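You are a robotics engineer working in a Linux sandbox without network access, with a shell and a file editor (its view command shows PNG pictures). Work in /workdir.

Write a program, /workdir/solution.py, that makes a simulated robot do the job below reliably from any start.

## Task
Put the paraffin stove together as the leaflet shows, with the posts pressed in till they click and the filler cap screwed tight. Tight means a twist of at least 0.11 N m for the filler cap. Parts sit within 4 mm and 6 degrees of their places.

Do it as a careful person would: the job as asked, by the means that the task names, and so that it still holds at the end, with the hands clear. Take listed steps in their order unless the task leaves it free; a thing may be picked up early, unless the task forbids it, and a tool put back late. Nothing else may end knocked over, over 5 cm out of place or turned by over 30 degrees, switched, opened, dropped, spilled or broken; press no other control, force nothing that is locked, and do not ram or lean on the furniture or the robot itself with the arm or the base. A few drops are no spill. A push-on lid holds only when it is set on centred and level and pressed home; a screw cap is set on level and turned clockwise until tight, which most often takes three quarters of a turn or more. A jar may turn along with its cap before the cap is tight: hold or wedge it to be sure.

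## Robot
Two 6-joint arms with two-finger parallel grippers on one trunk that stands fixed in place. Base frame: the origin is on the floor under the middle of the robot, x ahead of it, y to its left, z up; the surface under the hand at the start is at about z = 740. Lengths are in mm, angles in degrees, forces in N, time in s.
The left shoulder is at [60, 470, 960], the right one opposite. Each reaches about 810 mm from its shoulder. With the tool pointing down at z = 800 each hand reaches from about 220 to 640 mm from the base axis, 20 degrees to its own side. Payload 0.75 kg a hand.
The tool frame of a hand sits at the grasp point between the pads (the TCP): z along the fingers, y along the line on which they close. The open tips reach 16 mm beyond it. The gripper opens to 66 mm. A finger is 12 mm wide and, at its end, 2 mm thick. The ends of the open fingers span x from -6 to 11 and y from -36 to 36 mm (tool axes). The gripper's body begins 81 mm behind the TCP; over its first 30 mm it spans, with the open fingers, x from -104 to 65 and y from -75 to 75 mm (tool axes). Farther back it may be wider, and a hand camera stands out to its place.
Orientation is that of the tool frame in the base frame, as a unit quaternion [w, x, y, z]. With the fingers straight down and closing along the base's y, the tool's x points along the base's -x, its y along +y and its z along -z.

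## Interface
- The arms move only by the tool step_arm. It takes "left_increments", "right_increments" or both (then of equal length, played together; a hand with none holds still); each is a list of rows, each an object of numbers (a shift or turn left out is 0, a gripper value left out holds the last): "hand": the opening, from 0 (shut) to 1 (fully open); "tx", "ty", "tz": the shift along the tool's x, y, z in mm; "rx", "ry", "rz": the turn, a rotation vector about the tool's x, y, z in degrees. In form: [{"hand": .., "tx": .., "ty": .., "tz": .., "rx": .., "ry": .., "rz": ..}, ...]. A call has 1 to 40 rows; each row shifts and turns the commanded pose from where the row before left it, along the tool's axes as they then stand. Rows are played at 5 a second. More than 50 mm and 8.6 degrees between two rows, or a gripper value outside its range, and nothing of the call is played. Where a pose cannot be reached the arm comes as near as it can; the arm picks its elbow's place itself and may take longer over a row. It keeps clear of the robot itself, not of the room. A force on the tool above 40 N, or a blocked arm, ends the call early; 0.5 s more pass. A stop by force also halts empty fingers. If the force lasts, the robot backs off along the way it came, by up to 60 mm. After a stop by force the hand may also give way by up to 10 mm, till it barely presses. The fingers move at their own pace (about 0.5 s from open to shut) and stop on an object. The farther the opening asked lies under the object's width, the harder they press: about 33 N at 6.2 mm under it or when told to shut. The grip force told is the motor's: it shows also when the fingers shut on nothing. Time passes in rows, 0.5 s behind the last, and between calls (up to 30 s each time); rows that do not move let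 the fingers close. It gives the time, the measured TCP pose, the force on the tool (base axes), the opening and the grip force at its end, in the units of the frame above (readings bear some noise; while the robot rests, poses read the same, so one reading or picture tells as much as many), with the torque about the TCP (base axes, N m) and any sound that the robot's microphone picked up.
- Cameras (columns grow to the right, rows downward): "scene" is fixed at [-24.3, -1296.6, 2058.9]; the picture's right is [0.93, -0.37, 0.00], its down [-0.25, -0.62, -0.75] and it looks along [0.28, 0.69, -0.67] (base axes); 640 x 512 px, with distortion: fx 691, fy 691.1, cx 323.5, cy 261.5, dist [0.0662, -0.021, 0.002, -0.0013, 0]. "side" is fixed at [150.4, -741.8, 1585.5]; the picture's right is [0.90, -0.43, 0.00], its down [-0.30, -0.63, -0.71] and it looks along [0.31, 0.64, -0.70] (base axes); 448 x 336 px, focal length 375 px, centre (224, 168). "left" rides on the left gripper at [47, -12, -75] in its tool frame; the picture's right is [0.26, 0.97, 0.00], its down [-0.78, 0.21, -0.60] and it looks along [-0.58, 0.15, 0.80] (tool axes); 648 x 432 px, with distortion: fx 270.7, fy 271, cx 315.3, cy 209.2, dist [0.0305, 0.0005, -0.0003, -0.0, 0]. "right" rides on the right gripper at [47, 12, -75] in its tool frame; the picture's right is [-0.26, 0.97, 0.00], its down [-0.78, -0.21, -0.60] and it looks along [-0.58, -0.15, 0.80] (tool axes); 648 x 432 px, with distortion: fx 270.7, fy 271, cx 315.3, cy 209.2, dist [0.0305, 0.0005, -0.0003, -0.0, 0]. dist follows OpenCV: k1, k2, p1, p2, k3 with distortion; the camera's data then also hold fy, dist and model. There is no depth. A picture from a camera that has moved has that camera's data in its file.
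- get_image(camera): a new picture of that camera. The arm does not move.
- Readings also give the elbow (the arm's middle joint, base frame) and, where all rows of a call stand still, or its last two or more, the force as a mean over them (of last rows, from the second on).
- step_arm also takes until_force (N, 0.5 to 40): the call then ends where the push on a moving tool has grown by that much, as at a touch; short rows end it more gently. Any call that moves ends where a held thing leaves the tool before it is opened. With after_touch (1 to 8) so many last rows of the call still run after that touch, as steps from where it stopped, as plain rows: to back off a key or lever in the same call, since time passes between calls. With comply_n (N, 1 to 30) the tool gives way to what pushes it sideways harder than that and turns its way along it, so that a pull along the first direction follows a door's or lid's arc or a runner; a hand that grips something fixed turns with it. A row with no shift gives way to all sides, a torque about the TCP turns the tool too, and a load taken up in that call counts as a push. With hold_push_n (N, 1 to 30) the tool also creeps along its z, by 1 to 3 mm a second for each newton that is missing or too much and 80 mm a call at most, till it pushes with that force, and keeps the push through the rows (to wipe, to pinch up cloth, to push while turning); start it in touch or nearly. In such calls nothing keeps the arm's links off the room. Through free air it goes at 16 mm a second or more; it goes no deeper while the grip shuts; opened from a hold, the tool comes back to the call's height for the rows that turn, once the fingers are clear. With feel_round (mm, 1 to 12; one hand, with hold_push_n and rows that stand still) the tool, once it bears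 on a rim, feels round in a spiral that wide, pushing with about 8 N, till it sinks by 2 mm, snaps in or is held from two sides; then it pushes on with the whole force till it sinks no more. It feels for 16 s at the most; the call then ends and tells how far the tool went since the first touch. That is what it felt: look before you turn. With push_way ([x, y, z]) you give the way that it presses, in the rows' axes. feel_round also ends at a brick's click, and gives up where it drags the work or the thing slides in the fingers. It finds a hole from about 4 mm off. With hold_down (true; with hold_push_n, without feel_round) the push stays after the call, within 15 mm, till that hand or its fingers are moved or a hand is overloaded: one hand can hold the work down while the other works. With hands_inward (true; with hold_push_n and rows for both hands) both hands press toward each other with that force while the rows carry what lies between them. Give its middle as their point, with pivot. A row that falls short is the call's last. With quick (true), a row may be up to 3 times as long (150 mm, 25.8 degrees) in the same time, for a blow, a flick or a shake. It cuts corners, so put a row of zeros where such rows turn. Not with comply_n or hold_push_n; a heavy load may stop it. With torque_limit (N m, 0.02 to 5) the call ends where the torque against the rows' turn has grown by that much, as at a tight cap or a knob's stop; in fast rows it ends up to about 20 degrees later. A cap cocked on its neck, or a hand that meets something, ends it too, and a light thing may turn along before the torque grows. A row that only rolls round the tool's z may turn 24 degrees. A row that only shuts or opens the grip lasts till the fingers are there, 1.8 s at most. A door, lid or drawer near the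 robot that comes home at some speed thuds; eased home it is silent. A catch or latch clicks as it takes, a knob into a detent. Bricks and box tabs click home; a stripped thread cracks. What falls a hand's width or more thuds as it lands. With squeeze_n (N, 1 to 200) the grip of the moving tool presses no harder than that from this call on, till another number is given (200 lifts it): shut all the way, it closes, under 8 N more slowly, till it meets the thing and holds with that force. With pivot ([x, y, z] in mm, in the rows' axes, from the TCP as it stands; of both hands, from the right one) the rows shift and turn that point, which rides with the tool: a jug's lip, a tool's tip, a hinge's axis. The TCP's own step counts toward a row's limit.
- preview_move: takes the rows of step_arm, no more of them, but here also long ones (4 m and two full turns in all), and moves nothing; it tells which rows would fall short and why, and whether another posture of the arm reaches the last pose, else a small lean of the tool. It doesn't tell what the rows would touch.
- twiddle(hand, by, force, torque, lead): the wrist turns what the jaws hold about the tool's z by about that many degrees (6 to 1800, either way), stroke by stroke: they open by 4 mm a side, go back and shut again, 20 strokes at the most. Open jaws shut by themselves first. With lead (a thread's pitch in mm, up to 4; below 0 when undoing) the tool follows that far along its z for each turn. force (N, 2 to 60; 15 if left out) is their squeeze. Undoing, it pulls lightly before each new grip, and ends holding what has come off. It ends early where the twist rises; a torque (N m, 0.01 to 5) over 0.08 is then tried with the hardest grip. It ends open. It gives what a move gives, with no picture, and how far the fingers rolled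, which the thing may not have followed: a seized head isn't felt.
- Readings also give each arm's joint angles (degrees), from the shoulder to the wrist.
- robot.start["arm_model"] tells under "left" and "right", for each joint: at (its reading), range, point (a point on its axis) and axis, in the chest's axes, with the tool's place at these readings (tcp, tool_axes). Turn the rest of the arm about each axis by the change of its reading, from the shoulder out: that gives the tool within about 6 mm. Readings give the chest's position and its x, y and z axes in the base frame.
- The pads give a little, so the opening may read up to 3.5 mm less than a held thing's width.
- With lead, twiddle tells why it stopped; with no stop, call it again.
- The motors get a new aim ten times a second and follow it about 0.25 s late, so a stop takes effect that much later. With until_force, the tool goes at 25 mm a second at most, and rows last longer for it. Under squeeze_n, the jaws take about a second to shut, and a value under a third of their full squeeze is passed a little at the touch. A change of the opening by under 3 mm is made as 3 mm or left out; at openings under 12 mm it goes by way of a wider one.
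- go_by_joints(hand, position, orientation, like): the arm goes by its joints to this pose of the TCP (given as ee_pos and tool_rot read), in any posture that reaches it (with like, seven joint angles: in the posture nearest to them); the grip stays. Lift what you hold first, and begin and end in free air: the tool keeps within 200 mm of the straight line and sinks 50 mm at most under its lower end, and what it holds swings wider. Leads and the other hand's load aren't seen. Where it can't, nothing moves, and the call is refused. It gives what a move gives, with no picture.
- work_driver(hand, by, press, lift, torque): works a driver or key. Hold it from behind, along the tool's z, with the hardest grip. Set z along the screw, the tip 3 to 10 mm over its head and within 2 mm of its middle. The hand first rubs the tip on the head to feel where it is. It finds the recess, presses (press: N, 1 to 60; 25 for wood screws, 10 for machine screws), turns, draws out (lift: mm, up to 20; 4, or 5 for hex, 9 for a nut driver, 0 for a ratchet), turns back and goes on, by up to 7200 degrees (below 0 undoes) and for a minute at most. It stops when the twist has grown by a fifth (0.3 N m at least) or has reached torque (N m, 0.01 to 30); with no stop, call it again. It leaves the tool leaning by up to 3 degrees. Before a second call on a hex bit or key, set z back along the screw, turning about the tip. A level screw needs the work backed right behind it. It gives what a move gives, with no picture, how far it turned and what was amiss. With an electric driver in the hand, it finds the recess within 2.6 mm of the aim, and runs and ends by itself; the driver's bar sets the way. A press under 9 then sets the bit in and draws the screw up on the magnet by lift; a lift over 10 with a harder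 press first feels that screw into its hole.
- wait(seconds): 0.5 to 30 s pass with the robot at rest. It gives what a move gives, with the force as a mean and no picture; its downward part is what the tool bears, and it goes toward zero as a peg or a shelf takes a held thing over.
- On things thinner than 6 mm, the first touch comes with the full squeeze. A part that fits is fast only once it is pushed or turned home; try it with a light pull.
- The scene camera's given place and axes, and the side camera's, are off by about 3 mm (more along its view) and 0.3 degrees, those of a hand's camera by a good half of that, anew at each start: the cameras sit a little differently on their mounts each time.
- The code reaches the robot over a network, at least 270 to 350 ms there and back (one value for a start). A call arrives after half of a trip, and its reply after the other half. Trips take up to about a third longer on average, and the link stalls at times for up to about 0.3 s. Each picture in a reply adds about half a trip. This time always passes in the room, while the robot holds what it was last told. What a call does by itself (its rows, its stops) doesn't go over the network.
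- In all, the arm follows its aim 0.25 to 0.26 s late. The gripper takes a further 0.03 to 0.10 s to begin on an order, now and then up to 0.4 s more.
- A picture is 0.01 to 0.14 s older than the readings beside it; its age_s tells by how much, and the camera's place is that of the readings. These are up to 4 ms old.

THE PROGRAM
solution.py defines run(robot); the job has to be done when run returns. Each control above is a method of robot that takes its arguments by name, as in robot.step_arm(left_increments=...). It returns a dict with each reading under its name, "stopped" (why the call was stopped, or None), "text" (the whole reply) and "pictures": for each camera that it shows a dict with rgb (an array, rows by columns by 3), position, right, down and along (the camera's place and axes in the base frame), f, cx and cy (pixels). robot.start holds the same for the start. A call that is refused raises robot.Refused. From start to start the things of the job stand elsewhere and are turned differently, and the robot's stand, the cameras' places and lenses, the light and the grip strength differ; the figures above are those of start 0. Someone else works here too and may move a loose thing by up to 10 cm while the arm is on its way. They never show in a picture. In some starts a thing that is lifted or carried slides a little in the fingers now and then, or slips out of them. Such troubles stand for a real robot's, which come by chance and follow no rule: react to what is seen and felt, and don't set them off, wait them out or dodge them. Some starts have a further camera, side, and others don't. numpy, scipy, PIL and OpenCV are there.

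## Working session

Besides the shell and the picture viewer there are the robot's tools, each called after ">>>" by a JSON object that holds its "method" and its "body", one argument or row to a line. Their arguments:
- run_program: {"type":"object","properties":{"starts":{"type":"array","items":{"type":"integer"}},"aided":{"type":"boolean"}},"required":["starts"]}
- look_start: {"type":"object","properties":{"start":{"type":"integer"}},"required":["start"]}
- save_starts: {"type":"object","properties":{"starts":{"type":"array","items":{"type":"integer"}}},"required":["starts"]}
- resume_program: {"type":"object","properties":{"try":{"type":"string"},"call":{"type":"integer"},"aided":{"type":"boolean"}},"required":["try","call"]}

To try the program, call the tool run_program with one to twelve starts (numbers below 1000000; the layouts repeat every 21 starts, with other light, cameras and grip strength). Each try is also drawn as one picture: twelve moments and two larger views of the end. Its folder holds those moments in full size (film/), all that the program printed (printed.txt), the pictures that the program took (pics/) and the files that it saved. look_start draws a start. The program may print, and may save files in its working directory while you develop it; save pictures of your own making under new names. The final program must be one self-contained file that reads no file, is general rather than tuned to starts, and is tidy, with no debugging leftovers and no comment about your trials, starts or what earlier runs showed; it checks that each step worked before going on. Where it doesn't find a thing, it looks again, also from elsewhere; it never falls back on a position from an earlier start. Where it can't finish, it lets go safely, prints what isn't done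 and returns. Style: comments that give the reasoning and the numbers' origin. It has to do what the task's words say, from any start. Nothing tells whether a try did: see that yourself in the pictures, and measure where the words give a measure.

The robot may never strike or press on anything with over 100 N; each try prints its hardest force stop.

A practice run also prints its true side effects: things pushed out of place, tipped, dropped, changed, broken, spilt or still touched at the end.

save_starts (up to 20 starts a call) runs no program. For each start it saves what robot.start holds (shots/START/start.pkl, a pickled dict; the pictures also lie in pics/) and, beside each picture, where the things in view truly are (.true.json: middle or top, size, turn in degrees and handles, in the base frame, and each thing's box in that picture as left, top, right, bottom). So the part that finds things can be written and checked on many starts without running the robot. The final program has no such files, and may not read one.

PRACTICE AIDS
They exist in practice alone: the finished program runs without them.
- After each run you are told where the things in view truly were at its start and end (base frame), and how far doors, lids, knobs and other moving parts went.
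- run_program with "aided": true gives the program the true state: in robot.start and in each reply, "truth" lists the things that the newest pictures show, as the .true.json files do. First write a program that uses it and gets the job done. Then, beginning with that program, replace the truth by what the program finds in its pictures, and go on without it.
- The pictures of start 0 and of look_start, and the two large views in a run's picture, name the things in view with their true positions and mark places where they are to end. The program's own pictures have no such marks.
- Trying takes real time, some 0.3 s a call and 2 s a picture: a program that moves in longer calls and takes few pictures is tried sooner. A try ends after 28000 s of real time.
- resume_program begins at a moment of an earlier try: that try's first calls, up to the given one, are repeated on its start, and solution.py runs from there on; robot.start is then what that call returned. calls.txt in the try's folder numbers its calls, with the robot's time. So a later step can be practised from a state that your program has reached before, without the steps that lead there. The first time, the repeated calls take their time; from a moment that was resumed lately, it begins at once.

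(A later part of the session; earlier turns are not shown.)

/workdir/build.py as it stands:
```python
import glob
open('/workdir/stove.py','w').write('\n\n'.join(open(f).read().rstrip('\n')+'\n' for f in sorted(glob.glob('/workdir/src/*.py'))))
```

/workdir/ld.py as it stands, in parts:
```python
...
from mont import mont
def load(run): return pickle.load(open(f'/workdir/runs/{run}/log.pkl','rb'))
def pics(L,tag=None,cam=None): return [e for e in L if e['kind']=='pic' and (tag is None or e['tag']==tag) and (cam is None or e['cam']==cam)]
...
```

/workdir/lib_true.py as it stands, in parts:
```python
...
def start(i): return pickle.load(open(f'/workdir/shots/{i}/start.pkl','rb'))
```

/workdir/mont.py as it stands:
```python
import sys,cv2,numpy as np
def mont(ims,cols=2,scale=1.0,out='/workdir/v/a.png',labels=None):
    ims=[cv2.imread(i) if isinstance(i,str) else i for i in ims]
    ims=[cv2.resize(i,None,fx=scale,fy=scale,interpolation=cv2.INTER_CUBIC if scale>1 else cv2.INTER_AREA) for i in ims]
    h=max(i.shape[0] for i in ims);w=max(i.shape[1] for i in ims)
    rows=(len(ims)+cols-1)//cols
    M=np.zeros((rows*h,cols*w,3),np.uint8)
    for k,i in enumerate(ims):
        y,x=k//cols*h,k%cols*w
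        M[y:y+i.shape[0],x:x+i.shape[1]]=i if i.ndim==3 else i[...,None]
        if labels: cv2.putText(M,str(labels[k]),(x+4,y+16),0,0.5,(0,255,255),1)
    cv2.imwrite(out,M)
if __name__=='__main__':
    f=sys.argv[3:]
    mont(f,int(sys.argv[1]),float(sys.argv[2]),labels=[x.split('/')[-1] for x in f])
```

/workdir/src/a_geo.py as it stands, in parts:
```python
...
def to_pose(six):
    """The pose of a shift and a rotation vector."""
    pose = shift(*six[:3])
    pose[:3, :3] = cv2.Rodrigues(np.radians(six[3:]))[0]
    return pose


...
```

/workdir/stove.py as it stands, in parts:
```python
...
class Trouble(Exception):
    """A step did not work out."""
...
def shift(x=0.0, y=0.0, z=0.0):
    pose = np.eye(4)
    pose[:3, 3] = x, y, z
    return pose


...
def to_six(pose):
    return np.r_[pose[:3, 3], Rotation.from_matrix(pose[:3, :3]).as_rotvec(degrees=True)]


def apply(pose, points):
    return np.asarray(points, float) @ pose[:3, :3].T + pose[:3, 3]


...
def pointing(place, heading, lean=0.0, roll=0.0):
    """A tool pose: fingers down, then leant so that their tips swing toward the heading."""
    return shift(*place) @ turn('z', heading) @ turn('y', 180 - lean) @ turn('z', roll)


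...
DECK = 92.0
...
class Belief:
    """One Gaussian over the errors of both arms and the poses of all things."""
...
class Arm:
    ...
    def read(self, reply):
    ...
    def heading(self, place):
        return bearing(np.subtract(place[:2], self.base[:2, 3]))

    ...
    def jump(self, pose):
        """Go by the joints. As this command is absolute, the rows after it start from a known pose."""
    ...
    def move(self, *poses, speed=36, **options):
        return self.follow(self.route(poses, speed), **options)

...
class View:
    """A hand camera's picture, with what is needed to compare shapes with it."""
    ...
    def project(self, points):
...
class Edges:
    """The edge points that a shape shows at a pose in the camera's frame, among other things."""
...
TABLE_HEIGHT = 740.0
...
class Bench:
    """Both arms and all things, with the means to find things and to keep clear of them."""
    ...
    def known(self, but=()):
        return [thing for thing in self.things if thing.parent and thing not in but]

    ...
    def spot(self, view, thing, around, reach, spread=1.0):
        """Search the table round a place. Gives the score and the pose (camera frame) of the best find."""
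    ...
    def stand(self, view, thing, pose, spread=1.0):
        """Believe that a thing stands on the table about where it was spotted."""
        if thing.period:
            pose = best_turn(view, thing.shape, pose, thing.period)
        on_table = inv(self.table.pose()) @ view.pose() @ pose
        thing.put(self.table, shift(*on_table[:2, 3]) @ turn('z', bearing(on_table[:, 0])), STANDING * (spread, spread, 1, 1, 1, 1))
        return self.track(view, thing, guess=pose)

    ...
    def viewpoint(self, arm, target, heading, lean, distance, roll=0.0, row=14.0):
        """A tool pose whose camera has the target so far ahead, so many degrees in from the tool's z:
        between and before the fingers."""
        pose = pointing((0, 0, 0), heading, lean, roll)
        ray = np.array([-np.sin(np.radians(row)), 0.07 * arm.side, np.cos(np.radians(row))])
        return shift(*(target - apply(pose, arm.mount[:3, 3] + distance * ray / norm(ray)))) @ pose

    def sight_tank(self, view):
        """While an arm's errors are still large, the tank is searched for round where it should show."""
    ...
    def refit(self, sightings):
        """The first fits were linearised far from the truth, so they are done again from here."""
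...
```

```bash
cd /workdir && cat >> src/f_bench.py <<'E'

    def home(self, arm):
        place = (330, 340 * arm.side, 1040)
        return pointing(place, arm.heading(place), 15)

    def calibrate(self):
        """Learn each arm's errors from views of the tank in many postures, high ones first."""
        for arm in sorted((self.left, self.right), key=lambda arm: abs(arm.reading[1, 3])):
            arm.jump(self.home(arm))
        sightings = []
        for arm in (self.left, self.right):
            for place in ((480, 0), (480, 200 * arm.side), (330, 100 * arm.side), (620, 100 * arm.side)):
                if self.tank.parent:
                    break
                arm.move(self.viewpoint(arm, np.r_[place, TABLE_HEIGHT + 90], arm.heading(place), 20, 320, row=20))
                view = self.photo(arm)
                score, pose = self.spot(view, self.tank, place, 350, spread=8)
                if score > 0.3 and self.stand(view, self.tank, pose, spread=6):
                    sightings.append((view, inv(view.pose()) @ self.tank.pose()))
                else:
                    self.tank.parent = None
            if not self.tank.parent:
                raise Trouble('the tank was not found')
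            for swing, lean, roll, distance in ((5, 25, 0, 310), (20, 12, 40, 280), (-20, 12, -40, 280), (-22, 42, 30, 240),
                                                (22, 42, -30, 240), (0, 48, 0, 210), (0, 25, 0, 210)):
                target = apply(self.tank.pose(), (0, 0, DECK))
                poses = (self.viewpoint(arm, target, arm.heading(target) + swing, lean + more, distance, roll, 18) for more in range(0, 25, 4))
                pose = next(filter(arm.can_reach, poses), None)
                if pose is not None:
                    arm.move(pose)
                    view = self.photo(arm)
                    pose = self.sight_tank(view)
                    sightings += [] if pose is None else [(view, pose)]
            arm.move(self.home(arm))
            if sum(view.arm is arm for view, _ in sightings) < 3:
                raise Trouble(f'the {arm.name} camera did not see the tank often enough')
        self.refit(sightings)
E
cat > harness.py <<'E'
# dev only: logs calls and fits
import pickle,time,os,traceback,numpy as np
import stove as S
np.set_printoptions(precision=2,suppress=True,linewidth=200)
class Proxy:
    def __init__(s,robot):
        s._r=robot; s.start=robot.start; s.Refused=robot.Refused; s.log=[('start',{},s.strip(robot.start))]; s.npic=0; s.fits=[]; s.t=0; s.truth=robot.start.get('truth')
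    def strip(s,r):
        r=dict(r)
        if r.get('pictures'): r['pictures']={k:{a:b for a,b in v.items() if a!='rgb'} for k,v in r['pictures'].items()}
        return r
    def __getattr__(s,n):
        f=getattr(s._r,n)
        def call(**kw):
            r=f(**kw); s.log.append((n,kw,s.strip(r))); s.t=r.get('t',s.t)
            if n=='get_image': s.npic+=1; s.truth=r.get('truth',s.truth)
            extra=[l for l in r['text'].split('\n') if l and not any(l.startswith(k) for k in ('t:','left_','right_','chest','left joints','right joints'))] if n!='get_image' else []
            if r.get('stopped') or extra: print(f'  [{len(s.log)-1}] !!',n,r['stopped'],extra)
            return r
        return call
def hook(px):
    m0=S.match; ph0=S.Bench.photo
    def photo(self,arm):
        v=ph0(self,arm); v.n=px.npic; v.call=len(px.log)-1; return v
    S.Bench.photo=photo
    c0=S.Bench.compare
    def compare(self,view,thing,guess=None):
        sc,l=c0(self,view,thing,guess); C=S.inv(view.pose())
        px.fits.append(dict(n=view.n,call=view.call,arm=view.arm.name,name=thing.name,shape=thing.shape,pose=C@thing.pose(),prior=l[1],change=l[2],info=l[3],score=sc,others=[(o.shape,C@o.pose()) for o in self.known([thing])],free=np.packbits(view.free>0),cam=view.pose(),guess=guess))
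        return sc,l
    S.Bench.compare=compare
def go(robot,f):
    px=Proxy(robot); hook(px); t=time.time()
    try: f(px)
    except S.Trouble as e: print('TROUBLE',e)
    except Exception: traceback.print_exc()
    finally:
        pickle.dump(dict(log=px.log,fits=px.fits),open('log.pkl','wb')); print('real %.0fs cpu %.0fs calls %d'%(time.time()-t,time.process_time(),len(px.log)))
E
cat > solution.py <<'E'
import sys; sys.path.insert(0,'/workdir')
from harness import *
from stove import *
def f(robot):
    B=Bench(robot); B.calibrate()
    print([round(x['score'],2) for x in robot.fits]); print(to_six(B.tank.pose()))
    L,R=B.left,B.right; out=[]
    for roll,w in ((0,66),(0,10),(90,10),(180,10)):
        R.move(pointing((440,-90,1000),40,0,roll*-.85),width=w)
        for head,lean in ((-55,65),(-40,50)) if roll==0 else ((-55,65),):
            L.move(B.viewpoint(L,np.array([440,-90,1070]),head,lean,300,row=28)); v=B.photo(L); out.append((v.n,inv(v.pose())@R.pose(),R.opening))
    pickle.dump(out,open('hand.pkl','wb'))
    R.move(B.home(R))
    for k in range(6):
        T=pointing(np.array([500,40,930])+np.random.default_rng(k).uniform(-30,30,3),-45,42); L.move(shift(z=25)@T); o=[to_six(inv(shift(z=25)@T)@L.pose())]
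        for j in range(3): L.move(T,speed=20); o.append(to_six(inv(T)@L.pose()))
        robot.wait(seconds=3); L.read(robot.wait(seconds=.5)); o.append(to_six(inv(T)@L.pose()))
        print([f'{norm(e[:3]):.1f}/{norm(e[3:]):.2f}' for e in o])
    print(L.drag)
def run(robot): go(robot,f)
E
python3 build.py
```

```text
(no output)
```

>>> {"method": "run_program", "body": {
  "starts": [0],
  "aided": true
}}

```text
start 0: the program ran to its end; ended at 200 s after 83 calls; force stops 0; side effects: none; picture: runs/012_start0/film.png
truly, at the start (base frame, mm): stove tank middle [494.0, 38.0, 790.0], turned -94.0 degrees; wick middle [569.0, 321.0, 803.0], turned -96.0 degrees; wick middle [565.0, 287.0, 803.0], turned -96.0 degrees; wick middle [562.0, 253.0, 803.0], turned -96.0 degrees; wick middle [559.0, 219.0, 803.0], turned -96.0 degrees; wick middle [604.0, 317.0, 803.0], turned -96.0 degrees; wick middle [601.0, 283.0, 803.0], turned -96.0 degrees; wick middle [598.0, 249.0, 803.0], turned -96.0 degrees; wick middle [594.0, 216.0, 803.0], turned -96.0 degrees; narrow sleeve middle [385.0, -161.0, 780.0], turned -94.0 degrees; wide sleeve middle [548.0, -320.0, 780.0], turned -76.0 degrees; heat jacket middle [544.0, -176.0, 780.0], turned -90.0 degrees; flame spreader middle [292.0, -81.0, 752.0], turned -85.0 degrees; drip plate middle [366.0, 308.0, 748.0], turned -89.0 degrees; pot support middle [359.0, -334.0, 756.0], turned -92.0 degrees; post middle [622.0, 465.0, 814.0], turned -95.0 degrees
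truly, at the end (base frame, mm): stove tank middle [494.0, 38.0, 790.0], turned -94.0 degrees; wick middle [569.0, 321.0, 803.0], turned -96.0 degrees; wick middle [565.0, 287.0, 803.0], turned -96.0 degrees; wick middle [562.0, 253.0, 803.0], turned -96.0 degrees; wick middle [559.0, 219.0, 803.0], turned -96.0 degrees; wick middle [604.0, 317.0, 803.0], turned -96.0 degrees; wick middle [601.0, 283.0, 803.0], turned -96.0 degrees; wick middle [598.0, 249.0, 803.0], turned -96.0 degrees; wick middle [594.0, 216.0, 803.0], turned -96.0 degrees; narrow sleeve middle [385.0, -161.0, 780.0], turned -94.0 degrees; wide sleeve middle [548.0, -320.0, 780.0], turned -76.0 degrees; heat jacket middle [544.0, -176.0, 780.0], turned -90.0 degrees; flame spreader middle [292.0, -81.0, 752.0], turned -85.0 degrees; drip plate middle [366.0, 308.0, 748.0], turned -89.0 degrees; pot support middle [359.0, -334.0, 756.0], turned -92.0 degrees; post middle [622.0, 465.0, 814.0], turned -95.0 degrees
[np.float64(0.46), np.float64(0.45), np.float64(0.43), np.float64(0.47), np.float64(0.34), np.float64(0.45), np.float64(0.42), np.float64(0.51), np.float64(0.5), np.float64(0.5), np.float64(0.48), np.float64(0.45), np.float64(0.45), np.float64(0.46), np.float64(0.45), np.float64(0.43), np.float64(0.47), np.float64(0.34), np.float64(0.45), np.float64(0.42), np.float64(0.51), np.float64(0.5), np.float64(0.5), np.float64(0.48), np.float64(0.45), np.float64(0.46)]
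[499.97  39.45 739.95  -0.03   0.06  -4.42]
['4.6/0.68', '0.9/0.28', '0.5/0.16', '1.1/0.30', '1.0/0.30']
['0.5/0.29', '1.3/0.28', '1.8/0.30', '0.3/0.24', '1.3/0.36']
['2.7/0.42', '1.0/0.28', '0.6/0.17', '1.3/0.31', '1.5/0.22']
['1.8/0.35', '1.5/0.17', '1.7/0.30', '1.5/0.35', '1.2/0.37']
['1.2/0.14', '1.3/0.22', '1.6/0.23', '1.0/0.25', '0.6/0.28']
['0.7/0.28', '1.0/0.34', '0.5/0.41', '1.3/0.33', '1.3/0.23']
[[ 0.02  0.21 -0.42 -0.16  0.49  0.35]
 [-0.05 -0.09  0.05 -0.16  0.03 -0.08]]
real 133s cpu 6s calls 84
```

```bash
cd /workdir && ls runs/012_start0 runs/012_start0/pics | head -30; cat > lg.py <<'E'
import pickle,glob,cv2,numpy as np,stove as S
from mont import mont
np.set_printoptions(precision=2,suppress=True,linewidth=200)
def rundir(r): return sorted(glob.glob(f'/workdir/runs/{r}*'))[0]
class Run:
    def __init__(s,r):
        s.d=rundir(r); D=pickle.load(open(s.d+'/log.pkl','rb')); s.log=D['log']; s.fits=D['fits']; s.D=D
        s.pc=[e for e in s.log if e[0]=='get_image']; f=sorted(glob.glob(s.d+'/pics/*.png')); s.files=f[len(f)-len(s.pc):]
    def bgr(s,n): return cv2.imread(s.files[n-1])
    def picture(s,n):
        e=s.pc[n-1]; p=dict(e[2]['pictures'][e[1]['camera']]); p['rgb']=s.bgr(n)[...,::-1].copy(); return p
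    def view(s,n,free=None):
        class A:
            q=None; opening=66; belief=S.Belief(); mount=np.eye(4); mount_errors=belief.add(np.zeros(6))
            def pose(s,x=None,q=None): return S.shift(0,0,0)
        h=S.View.hide; S.View.hide=lambda *a:None; v=S.View(s.picture(n),A(),A()); S.View.hide=h
        if free is not None: v.free=np.unpackbits(free).reshape(v.free.shape).astype(np.float32)
        return v
    def show(s,f,size=420,pose=None,prior=True,full=False,draw=True):
        v=s.view(f['n'],f['free']); T=f['pose']@S.to_pose(f['change']) if pose is None else pose
        E=S.Edges(v,f['shape'],T,f['others']); E0=S.Edges(v,f['shape'],f['pose'],f['others'])
        uv=np.vstack([E.pixels,E0.pixels]) 
        if not len(uv) or full: uv=np.array([[0,0],[648,432.]])
        c=(uv.max(0)+uv.min(0))/2; hw=max((uv.max(0)-uv.min(0)).max()/2*(1 if full else 1.1)+(0 if full else 8),35)
        k=size/2/hw; M=np.array([[k,0,size/2-k*c[0]],[0,k,size/2-k*c[1]]]); im=cv2.warpAffine(s.bgr(f['n']),M,(size,size),flags=cv2.INTER_CUBIC)
        for e,col in ([(E0,(255,255,0))] if prior else [])+[(E,(255,0,255))]:
            for u in (e.pixels@M[:,:2].T+M[:,2]) if draw else (): cv2.circle(im,(int(u[0]*16),int(u[1]*16)),13,col,-1,cv2.LINE_AA,4)
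        cv2.putText(im,f"{f['n']} {f['arm'][0]} {f['name']} {f['score']:.2f}",(4,14),0,.5,(0,255,255),1); return im
E
cat > t27.py <<'E'
from lg import *
r=Run('012'); H=pickle.load(open(r.d+'/hand.pkl','rb')); ims=[]
for n,T,op in H:
    v=r.view(n); im=cv2.convertScaleAbs(r.bgr(n),alpha=1.6)
    for z in (0,-40,-81,-120,-160,-200):
        for x in range(-100,101,20):
            u=v.project(S.apply(T,(x,0,z))); cv2.circle(im,(int(u[0]),int(u[1])),1+(x==0),(0,0,255),-1)
        for y in (-60,-40,-20,20,40,60):
            u=v.project(S.apply(T,(0,y,z))); cv2.circle(im,(int(u[0]),int(u[1])),1,(0,255,0),-1)
    ims.append(im[:330,100:560])
mont(ims,3)
for e in r.log[-37:]:
    if e[0]=='step_arm':
        rows=e[1]['left_increments']; print(len(rows),np.array([[x[k] for k in('tx','ty','tz')] for x in rows])[[0,-1]].ravel(),e[2]['t'])
E
python3 t27.py | tail -12
```

```text
runs/012_start0:
calls.txt
film
film.png
hand.pkl
log.pkl
pics
printed.txt
solution.py

runs/012_start0/pics:
000_left.json
000_left.png
000_right.json
000_right.png
000_scene.json
000_scene.png
000_side.json
000_side.png
005_left.json
005_left.png
007_left.json
007_left.png
010_left.json
010_left.png
012_left.json
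012_left.png
015_left.json
015_left.png
018_left.jsonTraceback (most recent call last):
  File "/workdir/t27.py", line 14, in <module>
    rows=e[1]['left_increments']; print(len(rows),np.array([[x[k] for k in('tx','ty','tz')] for x in rows])[[0,-1]].ravel(),e[2]['t'])
         ~~~~^^^^^^^^^^^^^^^^^^^
KeyError: 'left_increments'
```

View /workdir/v/a.png

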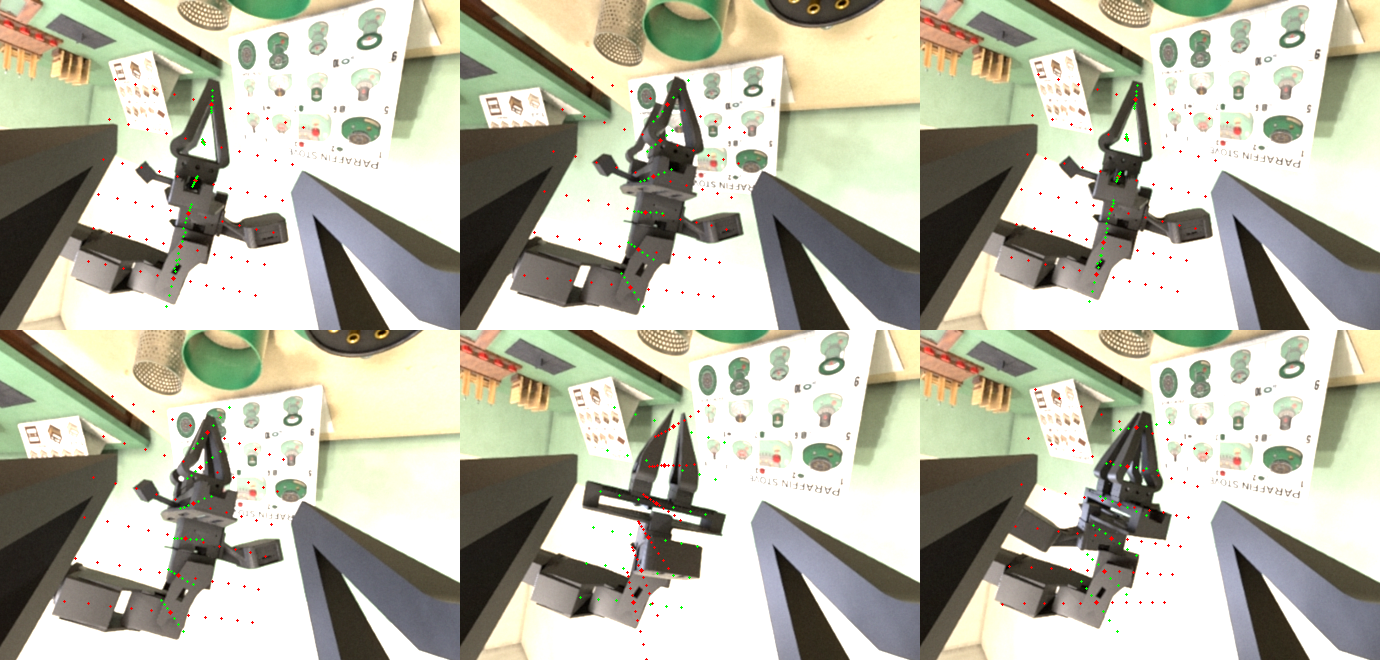

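```bash
cd /workdir && ls && wc -l src/*.py && cat src/a_geo.py src/b_parts.py
```

```text
__pycache__
build.py
dev.py
harness.py
kin.py
ld.py
lg.py
lib_true.py
mont.py
ov.py
pics
plot.py
runs
shots
solution.py
src
start0
stove.py
t1.py
t10.py
t11.py
t12.py
t13.py
t14.py
t15.py
t16.py
t17.py
t18.py
t19.py
t2.py
t20.py
t21.py
t22.py
t23.py
t24.py
t25.py
t26.py
t27.py
t3.py
t4.py
t5.py
t6.py
t7.py
t8.py
t9.py
v
vis0.py
  155 src/a_geo.py
   56 src/b_parts.py
   63 src/c_belief.py
  198 src/d_arm.py
  269 src/e_vision.py
  140 src/f_bench.py
  881 total
import cv2
import numpy as np
from numpy.linalg import inv, norm
from scipy.spatial.transform import Rotation


class Trouble(Exception):
    """A step did not work out."""


# ---------------------------------------------------------------- poses (4x4; mm, degrees)

def shift(x=0.0, y=0.0, z=0.0):
    pose = np.eye(4)
    pose[:3, 3] = x, y, z
    return pose


def turn(axis, angle):
    c, s = np.cos(np.radians(angle)), np.sin(np.radians(angle))
    i, j = {'x': (1, 2), 'y': (2, 0), 'z': (0, 1)}[axis]
    pose = np.eye(4)
    pose[i, i], pose[i, j], pose[j, i], pose[j, j] = c, -s, s, c
    return pose


def to_pose(six):
    """The pose of a shift and a rotation vector."""
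    pose = shift(*six[:3])
    pose[:3, :3] = cv2.Rodrigues(np.radians(six[3:]))[0]
    return pose


def to_six(pose):
    return np.r_[pose[:3, 3], Rotation.from_matrix(pose[:3, :3]).as_rotvec(degrees=True)]


def apply(pose, points):
    return np.asarray(points, float) @ pose[:3, :3].T + pose[:3, 3]


def polar(radius, angle, z=0.0):
    return np.array([radius * np.cos(np.radians(angle)), radius * np.sin(np.radians(angle)), z])


def bearing(vector):
    return np.degrees(np.arctan2(vector[1], vector[0]))


def wrap(angle, period=360.0):
    return (angle + period / 2) % period - period / 2


def tilt(pose):
    return np.degrees(np.arccos(np.clip(pose[2, 2], -1, 1)))


def pointing(place, heading, lean=0.0, roll=0.0):
    """A tool pose: fingers down, then leant so that their tips swing toward the heading."""
    return shift(*place) @ turn('z', heading) @ turn('y', 180 - lean) @ turn('z', roll)


# ---------------------------------------------------------------- shapes

TABLE, GREEN, BLACK, BRASS, RED, WHITE, WOOD, SHINY, RIM, MESH = range(10)


class Shape:
    """A body made of turned pieces (material, axis, profile of radius and height) and of
    upright boxes (material, pose of the middle, half sizes)."""

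    def __init__(self, lathes=(), boxes=()):
        self.lathes, self.boxes = list(lathes), list(boxes)
        # Flat rings get a trace of slope, so that one formula serves for every cone.
        self.cones = np.array([(axis[0], axis[1], r0, z0, r1, z1 if z1 != z0 else z0 + 0.01, material)
                               for material, axis, profile in self.lathes
                               for (r0, z0), (r1, z1) in zip(profile, profile[1:])]).reshape(-1, 7)
        self.rings = np.array(sorted({(axis[0], axis[1], r, z) for _, axis, profile in self.lathes
                                      for r, z in profile if r > 0})).reshape(-1, 4)
        corners = [apply(pose, np.multiply(half, (a, b, c))) for _, pose, half in self.boxes
                   for a in (-1, 1) for b in (-1, 1) for c in (-1, 1)]
        spans = np.array([(np.hypot(x, y) + r, z) for x, y, r, z in self.rings]
                         + [(np.hypot(x, y), z) for x, y, z in corners])
        self.radius, self.top = spans.max(0)
        self.middle = np.array([0, 0, (self.top + spans[:, 1].min()) / 2])
        self.bound = np.hypot(spans[:, 0], spans[:, 1] - self.middle[2]).max()

    def core(self):
        """A plainer shape to search for: a rack's block, or else what is round about the axis."""
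        block = [piece for piece in self.boxes if piece[0] == WOOD]
        return Shape(boxes=block) if block else Shape(piece for piece in self.lathes if norm(piece[1][:2]) == 0)

    def gap(self, points):
        """How far each point keeps from the body, taken as solid down to the ground."""
        x, y, r, z = self.rings.T
        beside = [np.hypot(points[:, :1] - x, points[:, 1:2] - y) - r]
        above = [points[:, 2:] - z]
        for _, pose, half in self.boxes:
            outside = np.abs(apply(inv(pose), points)) - half
            beside.append(outside[:, :2].max(1, keepdims=True))
            above.append(points[:, 2:] - pose[2, 3] - half[2])
        return np.maximum(np.hstack(beside), np.hstack(above)).min(1)

    def cast(self, eye, rays):
        """How far each unit ray from the eye goes till it meets the body, and what it meets."""
        depth, material = np.full(len(rays), np.inf), np.zeros(len(rays), int)
        near = norm(np.cross(rays, self.middle - eye), axis=1) < self.bound
        rays, hits, kinds = rays[near], [], []
        x, y, r0, z0, r1, z1, cone_material = self.cones.T
        slope = (r1 - r0) / (z1 - z0)
        ex, ey, er = eye[0] - x, eye[1] - y, r0 + slope * (eye[2] - z0)
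        dx, dy, dz = rays.T[:, :, None]
        a = dx ** 2 + dy ** 2 - (slope * dz) ** 2
        b = dx * ex + dy * ey - slope * dz * er
        with np.errstate(invalid='ignore', divide='ignore'):
            root = np.sqrt(b * b - a * (ex ** 2 + ey ** 2 - er ** 2))
            for t in ((-b - root) / a, (-b + root) / a):
                z = eye[2] + t * dz
                hits.append(np.where((t > 0) & ((z - z0) * (z - z1) <= 0), t, np.inf))
                kinds += list(cone_material)
            for box_material, pose, half in self.boxes:
                start, way = apply(inv(pose), eye), rays @ pose[:3, :3]
                t = np.stack([(half - start) / way, (np.negative(half) - start) / way])
                enter, leave = t.min(0).max(1), t.max(0).min(1)
                hits.append(np.where((enter > 0) & (enter < leave), enter, np.inf)[:, None])
                kinds.append(box_material)
        hits = np.hstack(hits)
        depth[near], material[near] = hits.min(1), np.array(kinds)[hits.argmin(1)]
        return depth, np.where(np.isfinite(depth), material, TABLE)

    def outline(self, eye, step):
        """Points, about a step apart, and their tangents on all lines that may show as edges."""
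        points, tangents, lines = [], [], []
        for x, y, r, z in self.rings:
            angle = np.linspace(0, 2 * np.pi, int(np.clip(2 * np.pi * r / step, 12, 110)), endpoint=False)
            c, s = np.cos(angle), np.sin(angle)
            points.append(np.c_[x + r * c, y + r * s, z + 0 * c])
            tangents.append(np.c_[-s, c, 0 * c])
        for x, y, r0, z0, r1, z1, _ in self.cones:
            toward = eye[:2] - (x, y)
            cosine = (r0 + (r1 - r0) / (z1 - z0) * (eye[2] - z0)) / max(norm(toward), 1e-6)
            if abs(cosine) < 1 and abs(z1 - z0) > 3:
                for side in (-1, 1):
                    angle = bearing(toward) + side * np.degrees(np.arccos(cosine))
                    lines.append((polar(r0, angle, z0) + (x, y, 0), polar(r1, angle, z1) + (x, y, 0)))
        for _, pose, half in self.boxes:
            for axis in range(3):
                for a, b in ((1, 1), (1, -1), (-1, 1), (-1, -1)):
                    lines.append([apply(pose, np.roll((end, a, b), axis) * half) for end in (-1, 1)])
        for start, end in lines:
            length = norm(end - start)
            count = max(1, int(length / step))
            points.append(start + (np.arange(count)[:, None] + 0.5) / count * (end - start))
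            tangents.append(np.tile((end - start) / length, (count, 1)))
        return np.vstack(points), np.vstack(tangents)
# The parts, measured in hand-camera pictures. Each has its origin under its middle; the tank's x
# points away from the filler neck, at the far socket.
AXIS = (0, 0)
TUBES = [polar(38, 22.5 + 45 * k, 101) for k in range(8)]
SOCKETS = [polar(98, 120 * k, 73) for k in range(3)]
NECK = polar(95.3, 180, 70)
DECK = 92.0


def sleeve_shape(outer):
    """Perforated sheet between two beads."""
    wall = outer - 1.2
    return Shape([(MESH, AXIS, [(outer - 2, 80), (outer - 2, 0), (outer, 0), (outer, 2), (wall, 3), (wall, 77), (outer, 78), (outer, 80)]),
                  (RIM, AXIS, [(outer, 80), (outer - 2, 80)])])


def mouth_pieces(top, rim, outer, inner, foot):
    return [(SHINY, top, [(outer, foot), (outer, top[2])]), (rim, top, [(outer, top[2]), (inner, top[2])]),
            (BLACK, top, [(inner, top[2]), (0, top[2] - 1)])]


def wick_pieces(axis=AXIS, foot=0.0):
    return [(SHINY, axis, [(0, foot), (4, foot), (4, foot + 80)]),
            (WHITE, axis, [(4, foot + 80), (4, foot + 114), (0, foot + 114)])]


def post_pieces(axis=AXIS, foot=0.0):
    return [(SHINY, axis, [(0, foot), (5, foot), (5, foot + 125), (3, foot + 125), (3, foot + 134), (0, foot + 137)])]


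TANK = Shape(
    [(GREEN, AXIS, [(119.5, 0), (119.5, 44), (116.7, 50.3), (112.7, 54.7), (50, 56), (50, 88.5)]),
     (BLACK, AXIS, [(50, 88.5), (70.6, 88.5), (70.6, 98.5), (68.7, 99.4), (67.3, 96), (67.3, DECK), (27, DECK),
                    (22.2, 101.4), (0, 101.4)])]
    + mouth_pieces(NECK, BRASS, 13.1, 10.5, 55)
    + [piece for tube in TUBES for piece in mouth_pieces(tube, BRASS, 6.55, 0, DECK)[:2]]
    + [piece for socket in SOCKETS for piece in mouth_pieces(socket, RIM, 9, 5.3, 55)])
CAP = Shape([(RED, AXIS, [(0, 0), (16.5, 0), (16.5, 15), (0, 15)])])
WICK = Shape(wick_pieces())
POST = Shape(post_pieces())
NARROW, WIDE = sleeve_shape(29), sleeve_shape(48)
JACKET = Shape([(GREEN, AXIS, [(64, 0), (66, 0), (66, 80), (64, 80), (64, 0)])])
SPREADER = Shape([(BLACK, AXIS, [(0, 0), (25, 0), (25, 6), (30.5, 6), (30.5, 9.5), (7, 9.5)]),
                  (SHINY, AXIS, [(7, 9.5), (7, 24)]), (BRASS, AXIS, [(7, 24), (0, 24)])])
PLATE = Shape([(GREEN, AXIS, [(68.5, 3), (68.5, 0), (111, 0), (116.6, 17), (115, 17), (110, 3), (68.5, 3)])]
              + [(SHINY, polar(98, 120 * k), [(4, 3.1), (0, 3.1)]) for k in range(3)])
SUPPORT = Shape([(BLACK, AXIS, [(83.5, 0), (91.7, 0), (91.7, 8), (83.5, 8), (83.5, 0)])],
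                [(BLACK, turn('z', 45 + 90 * k) @ shift(r, 0, z), half) for k in range(4)
                 for r, z, half in ((62, 25, (29, 3, 7)), (87.5, 13, (4.5, 5, 5)))])
WICK_RACK, POST_RACK = (36.5, 72, 20.5), (25, 48, 20.5)
WICK_HOLES = [np.array([x, y, 6.0]) for x in (-18, 18) for y in (-51, -17, 17, 51)]
POST_HOLES = [np.array([0, y, 6.0]) for y in (-32, 0, 32)]


def rack_shape(half, pieces, holes):
    return Shape([piece for hole in holes for piece in pieces(hole, hole[2])], [(WOOD, shift(z=half[2]), half)])
```

```bash
cd /workdir && cat src/c_belief.py src/d_arm.py
```

```text
# ---------------------------------------------------------------- what is known, and how well

class Belief:
    """One Gaussian over the errors of both arms and the poses of all things."""

    def __init__(self):
        self.x, self.cov = np.zeros(0), np.zeros((0, 0))

    def add(self, sigmas):
        index = len(self.x) + np.arange(len(sigmas))
        self.x, self.cov = np.r_[self.x, np.zeros(len(sigmas))], np.pad(self.cov, (0, len(sigmas)))
        self.fade(index, sigmas)
        return index

    def fade(self, index, sigmas, keep=0.0):
        """Forget these entries, wholly or all but a share, in favour of zero with that spread."""
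        self.x[index] *= keep
        self.cov[index] *= keep
        self.cov[:, index] *= keep
        self.loosen(index, np.multiply(sigmas, np.sqrt(1 - keep ** 2)))

    def loosen(self, index, sigmas):
        self.cov[index, index] += np.square(sigmas)

    def linearise(self, pose_of, index):
        """A pose that depends on these entries, its derivatives, and its covariance."""
        pose = pose_of(self.x)
        back, slopes = inv(pose), np.zeros((6, len(self.x)))
        for i in index:
            x = self.x.copy()
            x[i] += 1e-3
            step = back @ pose_of(x)
            slopes[:, i] = np.r_[step[:3, 3], np.degrees([step[2, 1], step[0, 2], step[1, 0]])] * 1e3
        return pose, slopes, slopes @ self.cov @ slopes.T

    def learn(self, slopes, prior, change, information):
        """Take in that a linearised pose was found changed by so much."""
        gain = self.cov @ slopes.T @ inv(prior)
        self.x += gain @ change
        self.cov -= gain @ (prior - inv(inv(prior) + information)) @ gain.T
        self.cov = (self.cov + self.cov.T) / 2


class Thing:
    """A body at parent * frame * (small unknown pose) * local; the parent is a thing or an arm."""

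    def __init__(self, belief, name, shape=None, period=0):
        self.belief, self.name, self.shape, self.period = belief, name, shape, period
        self.index = belief.add(np.zeros(6))
        self.parent = self.frame = self.local = None

    def put(self, parent, frame, sigmas, local=np.eye(4)):
        self.parent, self.frame, self.local = parent, frame, local
        self.belief.fade(self.index, sigmas)

    def relative(self, x=None):
        return self.frame @ to_pose((self.belief.x if x is None else x)[self.index]) @ self.local

    def pose(self, x=None):
        return self.parent.pose(x) @ self.relative(x) if self.parent else self.relative(x)

    def depends(self):
        return set(self.index) | (self.parent.depends() if self.parent else set())
# ---------------------------------------------------------------- the arms

# Upper arm, forearm and hand, from robot.start["arm_model"]. Joint vectors here are: azimuth, upper
# arm from the vertical, elbow, forearm roll, wrist pitch, wrist roll.
LINKS = np.array([305.85, 300.0, 199.7])
OPEN = 66.0
# The joint readings are off by some degrees, the links and the shoulder by some millimetres.
ARM_SIGMAS = np.r_[[2.0] * 3, [3.0] * 3, [2.0] * 3, [1.5] * 3]
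MOUNT_SIGMAS = np.r_[[1.5] * 3, [0.3] * 3]
# What these leave unexplained; it changes as the arm moves on.
SLACK_SIGMAS = np.r_[[0.7] * 3, [0.15] * 3]


def joint_frames(q, links=LINKS):
    """The frames at shoulder, elbow, wrist and tool, from the shoulder's place."""
    shoulder = turn('z', q[0]) @ turn('y', q[1])
    elbow = shoulder @ shift(z=links[0]) @ turn('y', q[2])
    wrist = elbow @ shift(z=links[1]) @ turn('z', q[3]) @ turn('y', q[4])
    return shoulder, elbow, wrist, wrist @ turn('z', q[5]) @ shift(z=links[2])


def joints_for(tool, links=LINKS):
    upper, fore, hand = links
    wrist = apply(tool, (0, 0, -hand))
    span = min(norm(wrist), upper + fore - 1e-3)
    slant = np.degrees(np.arctan2(norm(wrist[:2]), wrist[2]))
    first = slant - np.degrees(np.arccos((upper ** 2 + span ** 2 - fore ** 2) / (2 * upper * span)))
    second = slant + np.degrees(np.arccos((fore ** 2 + span ** 2 - upper ** 2) / (2 * fore * span)))
    rest = (turn('z', bearing(wrist)) @ turn('y', second)).T @ tool
    return np.r_[bearing(wrist), first, second - first, Rotation.from_matrix(rest[:3, :3]).as_euler('ZYZ', degrees=True)]


def camera_mount(side):
    """The hand camera's pose in the tool frame: it looks at a point 10 mm behind the TCP."""
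    place = np.array([47.3, -12.7 * side, -75.0])
    along = ((0, 0, -10) - place) / norm((0, 0, -10) - place)
    right = np.array([along[1], -along[0], 0]) / norm(along[:2])
    mount = shift(*place)
    mount[:3, :3] = np.c_[right, np.cross(along, right), along]
    return mount


class Arm:
    """Moves one hand to true poses, by making up for the reading's errors and the joints' friction."""

    def __init__(self, robot, belief, name):
        self.robot, self.belief, self.name = robot, belief, name
        self.side = 1 if name == 'left' else -1
        self.base = shift(*np.add(robot.start['chest position'], (60, 470 * self.side, 0)))
        self.mount = camera_mount(self.side)
        self.errors, self.mount_errors = belief.add(ARM_SIGMAS), belief.add(MOUNT_SIGMAS)
        self.slack = belief.add(SLACK_SIGMAS)
        self.reading_bias, self.pictures = np.zeros(6), 0
        self.drag = np.zeros((2, 6))
        self.q = None
        self.read(robot.start)
        self.command = self.q

    # -- where it is

    def read(self, reply):
        w, x, y, z = reply[self.name + '_tool_rot']
        self.reading = shift(*reply[self.name + '_ee_pos'])
        self.reading[:3, :3] = Rotation.from_quat([x, y, z, w]).as_matrix()
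        self.opening = reply[self.name + '_opening']
        self.force = np.array(reply[self.name + '_ft_force'])
        self.torque = np.array(reply[self.name + '_wrist_torque'])
        q = joints_for(inv(self.base) @ self.reading @ to_pose(self.reading_bias))
        if self.q is not None:
            # Some 60 degrees of joint motion make the slack a new one.
            self.belief.fade(self.slack, SLACK_SIGMAS, np.exp(-norm(q - self.q) / 60))
        self.q = q

    def read_camera(self, camera):
        """A picture's camera pose is the finer reading; the other one is trimmed to agree with it."""
        tool = camera @ inv(self.mount)
        self.pictures += 1
        self.reading_bias += (to_six(inv(self.reading) @ tool) - self.reading_bias) / min(self.pictures, 15)
        self.q = joints_for(inv(self.base) @ tool)

    def pose(self, x=None, q=None):
        x = self.belief.x if x is None else x
        errors = x[self.errors]
        tool = joint_frames((self.q if q is None else q) + errors[:6], LINKS + errors[6:9])[-1]
        return self.base @ shift(*errors[9:]) @ tool @ to_pose(x[self.slack])

    def depends(self):
        return set(self.errors) | set(self.slack)

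    def solve(self, pose):
        """The joint readings at which the tool truly has this pose."""
        errors = self.belief.x[self.errors]
        tool = inv(self.base @ shift(*errors[9:])) @ pose @ inv(to_pose(self.belief.x[self.slack]))
        return joints_for(tool, LINKS + errors[6:9]) - errors[:6]

    def can_reach(self, pose, bend=22):
        """The elbow has to stay bent and the wrist too, or friction cannot be made up for."""
        q = self.solve(pose)
        return q[1] < 76 and q[2] > bend and abs(q[3]) < 100 and 10 < q[4] < 120 and abs(q[5]) < 160

    def heading(self, place):
        return bearing(np.subtract(place[:2], self.base[:2, 3]))

    # -- moving

    def lag(self, q, way):
        """How far the joints rest from their command after moving this way (-1, 0 or 1 each): sag
        and friction, both growing with the levers (m) of the arm's weight; fitted to free moves."""
        shoulder, elbow, wrist, tool = joint_frames(q)
        at_elbow, at_wrist, at_tool = (frame[:3, 3] @ polar(1e-3, q[0]) for frame in (elbow, wrist, tool))
        hand = np.cross(tool[:3, 3] - wrist[:3, 3], (0, 0, -1e-3))
        upper = 0.35 * at_elbow + 0.5 * at_wrist + 0.15 * at_tool
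        sag = np.array([0, 0.05 + 3.36 * upper, 1.57 * (0.7 * at_wrist + 0.3 * at_tool - at_elbow),
                        4.6 * hand @ elbow[:3, 2], 1.1 * hand @ wrist[:3, 1], 0])
        friction = np.array([0.11, 0.47 + 1.78 * upper, 0.4, 0.12, 0.2, 0.19])
        return sag - way * friction + self.drag[0] + way * self.drag[1]

    def jump(self, pose):
        """Go by the joints. As this command is absolute, the rows after it start from a known pose."""
        q = self.solve(pose)
        command = q - self.lag(q, 0)
        aim = self.base @ joint_frames(command)[-1]
        x, y, z, w = Rotation.from_matrix(aim[:3, :3]).as_quat()
        self.read(self.robot.go_by_joints(hand=self.name, position=list(aim[:3, 3]), orientation=[w, x, y, z]))
        self.command = command

    def send(self, commands, widths=(), **options):
        """Play commanded joint vectors, one a row, with the openings (mm) of the first rows."""
        rows, before = [], joint_frames(self.command)[-1]
        for q, width in zip(commands, list(widths) + [None] * len(commands)):
            after = joint_frames(q)[-1]
            step = to_six(inv(before) @ after)
            count = int(np.ceil(max(norm(step[:3]) / 48, norm(step[3:]) / 8.4, 1e-9)))
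            stations = [before @ to_pose(step * k / count) for k in range(count + 1)]
            for a, b in zip(stations, stations[1:]):
                rows.append(dict(zip(('tx', 'ty', 'tz', 'rx', 'ry', 'rz'), map(float, to_six(inv(a) @ b)))))
                if width is not None:
                    rows[-1]['hand'] = float(np.clip(width / OPEN, 0, 1))
            before = after
        for first in range(0, len(rows), 40):
            reply = self.robot.step_arm(**{self.name + '_increments': rows[first:first + 40]}, **options)
            self.read(reply)
            if reply['stopped']:
                self.command = self.q
                return reply
        self.command = commands[-1]
        return reply

    def follow(self, path, width=None, free=True, **options):
        """Lead the joints along a path. Each command runs ahead by the friction; the last one takes
        that lead back, since a joint creeps on as long as it is left under tension."""
        commands, before, way = [], self.q, np.zeros(6)
        pace = np.clip(np.abs(np.subtract(path, self.q)).max(0) / 0.05, 0, 1)
        for q in path:
            way = np.where(np.abs(q - before) > 1e-4, np.sign(q - before) * pace, way)
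            commands.append(q - self.lag(q, way))
            before = q
        commands += [commands[-1]] * 2 + [path[-1] - self.lag(path[-1], 0)]
        reply = self.send(commands, [width], **options)
        if free and not reply['stopped']:
            miss = np.clip(self.q - path[-1], -0.8, 0.8)
            self.drag += 0.4 * miss, 0.12 * miss * way
        return reply

    def route(self, poses, speed):
        """Joint vectors through these poses at up to so many mm a row, in arcs about the shoulder,
        easing in at the start and out at the end."""
        def unroll(pose):
            heading = self.heading(pose[:3, 3])
            return heading, turn('z', -heading) @ inv(self.base) @ pose

        stops = [unroll(pose) for pose in [self.pose()] + list(poses)]
        legs = [(b[0] - a[0], to_six(inv(a[1]) @ b[1])) for a, b in zip(stops, stops[1:])]
        # A degree counts as 10 mm at the shoulder and as 5 mm at the tool.
        marks = np.cumsum([0] + [max(np.hypot(10 * swing, norm(step[:3])), 5 * norm(step[3:]), 1e-6) for swing, step in legs])
        count = int(np.ceil(1.5 * marks[-1] / speed))
        share = np.arange(1, count + 1) / count
        path = []
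        for mark in marks[-1] * share ** 2 * (3 - 2 * share):
            leg = min(np.searchsorted(marks, mark), len(legs)) - 1
            part = (mark - marks[leg]) / (marks[leg + 1] - marks[leg])
            (heading, start), (swing, step) = stops[leg], legs[leg]
            path.append(self.solve(self.base @ turn('z', heading + part * swing) @ start @ to_pose(part * step)))
        return path

    def move(self, *poses, speed=36, **options):
        return self.follow(self.route(poses, speed), **options)

    def settle(self, pose, within=0.6, tries=4):
        """Correct until the tool is that near to the pose (mm; a degree counts as 2 mm)."""
        for _ in range(tries):
            miss = to_six(inv(pose) @ self.pose())
            if np.hypot(norm(miss[:3]), 2 * norm(miss[3:])) < within:
                break
            self.move(pose)

    def grip(self, width, rows=4, **options):
        return self.send([self.command] * rows, [width], **options)
```

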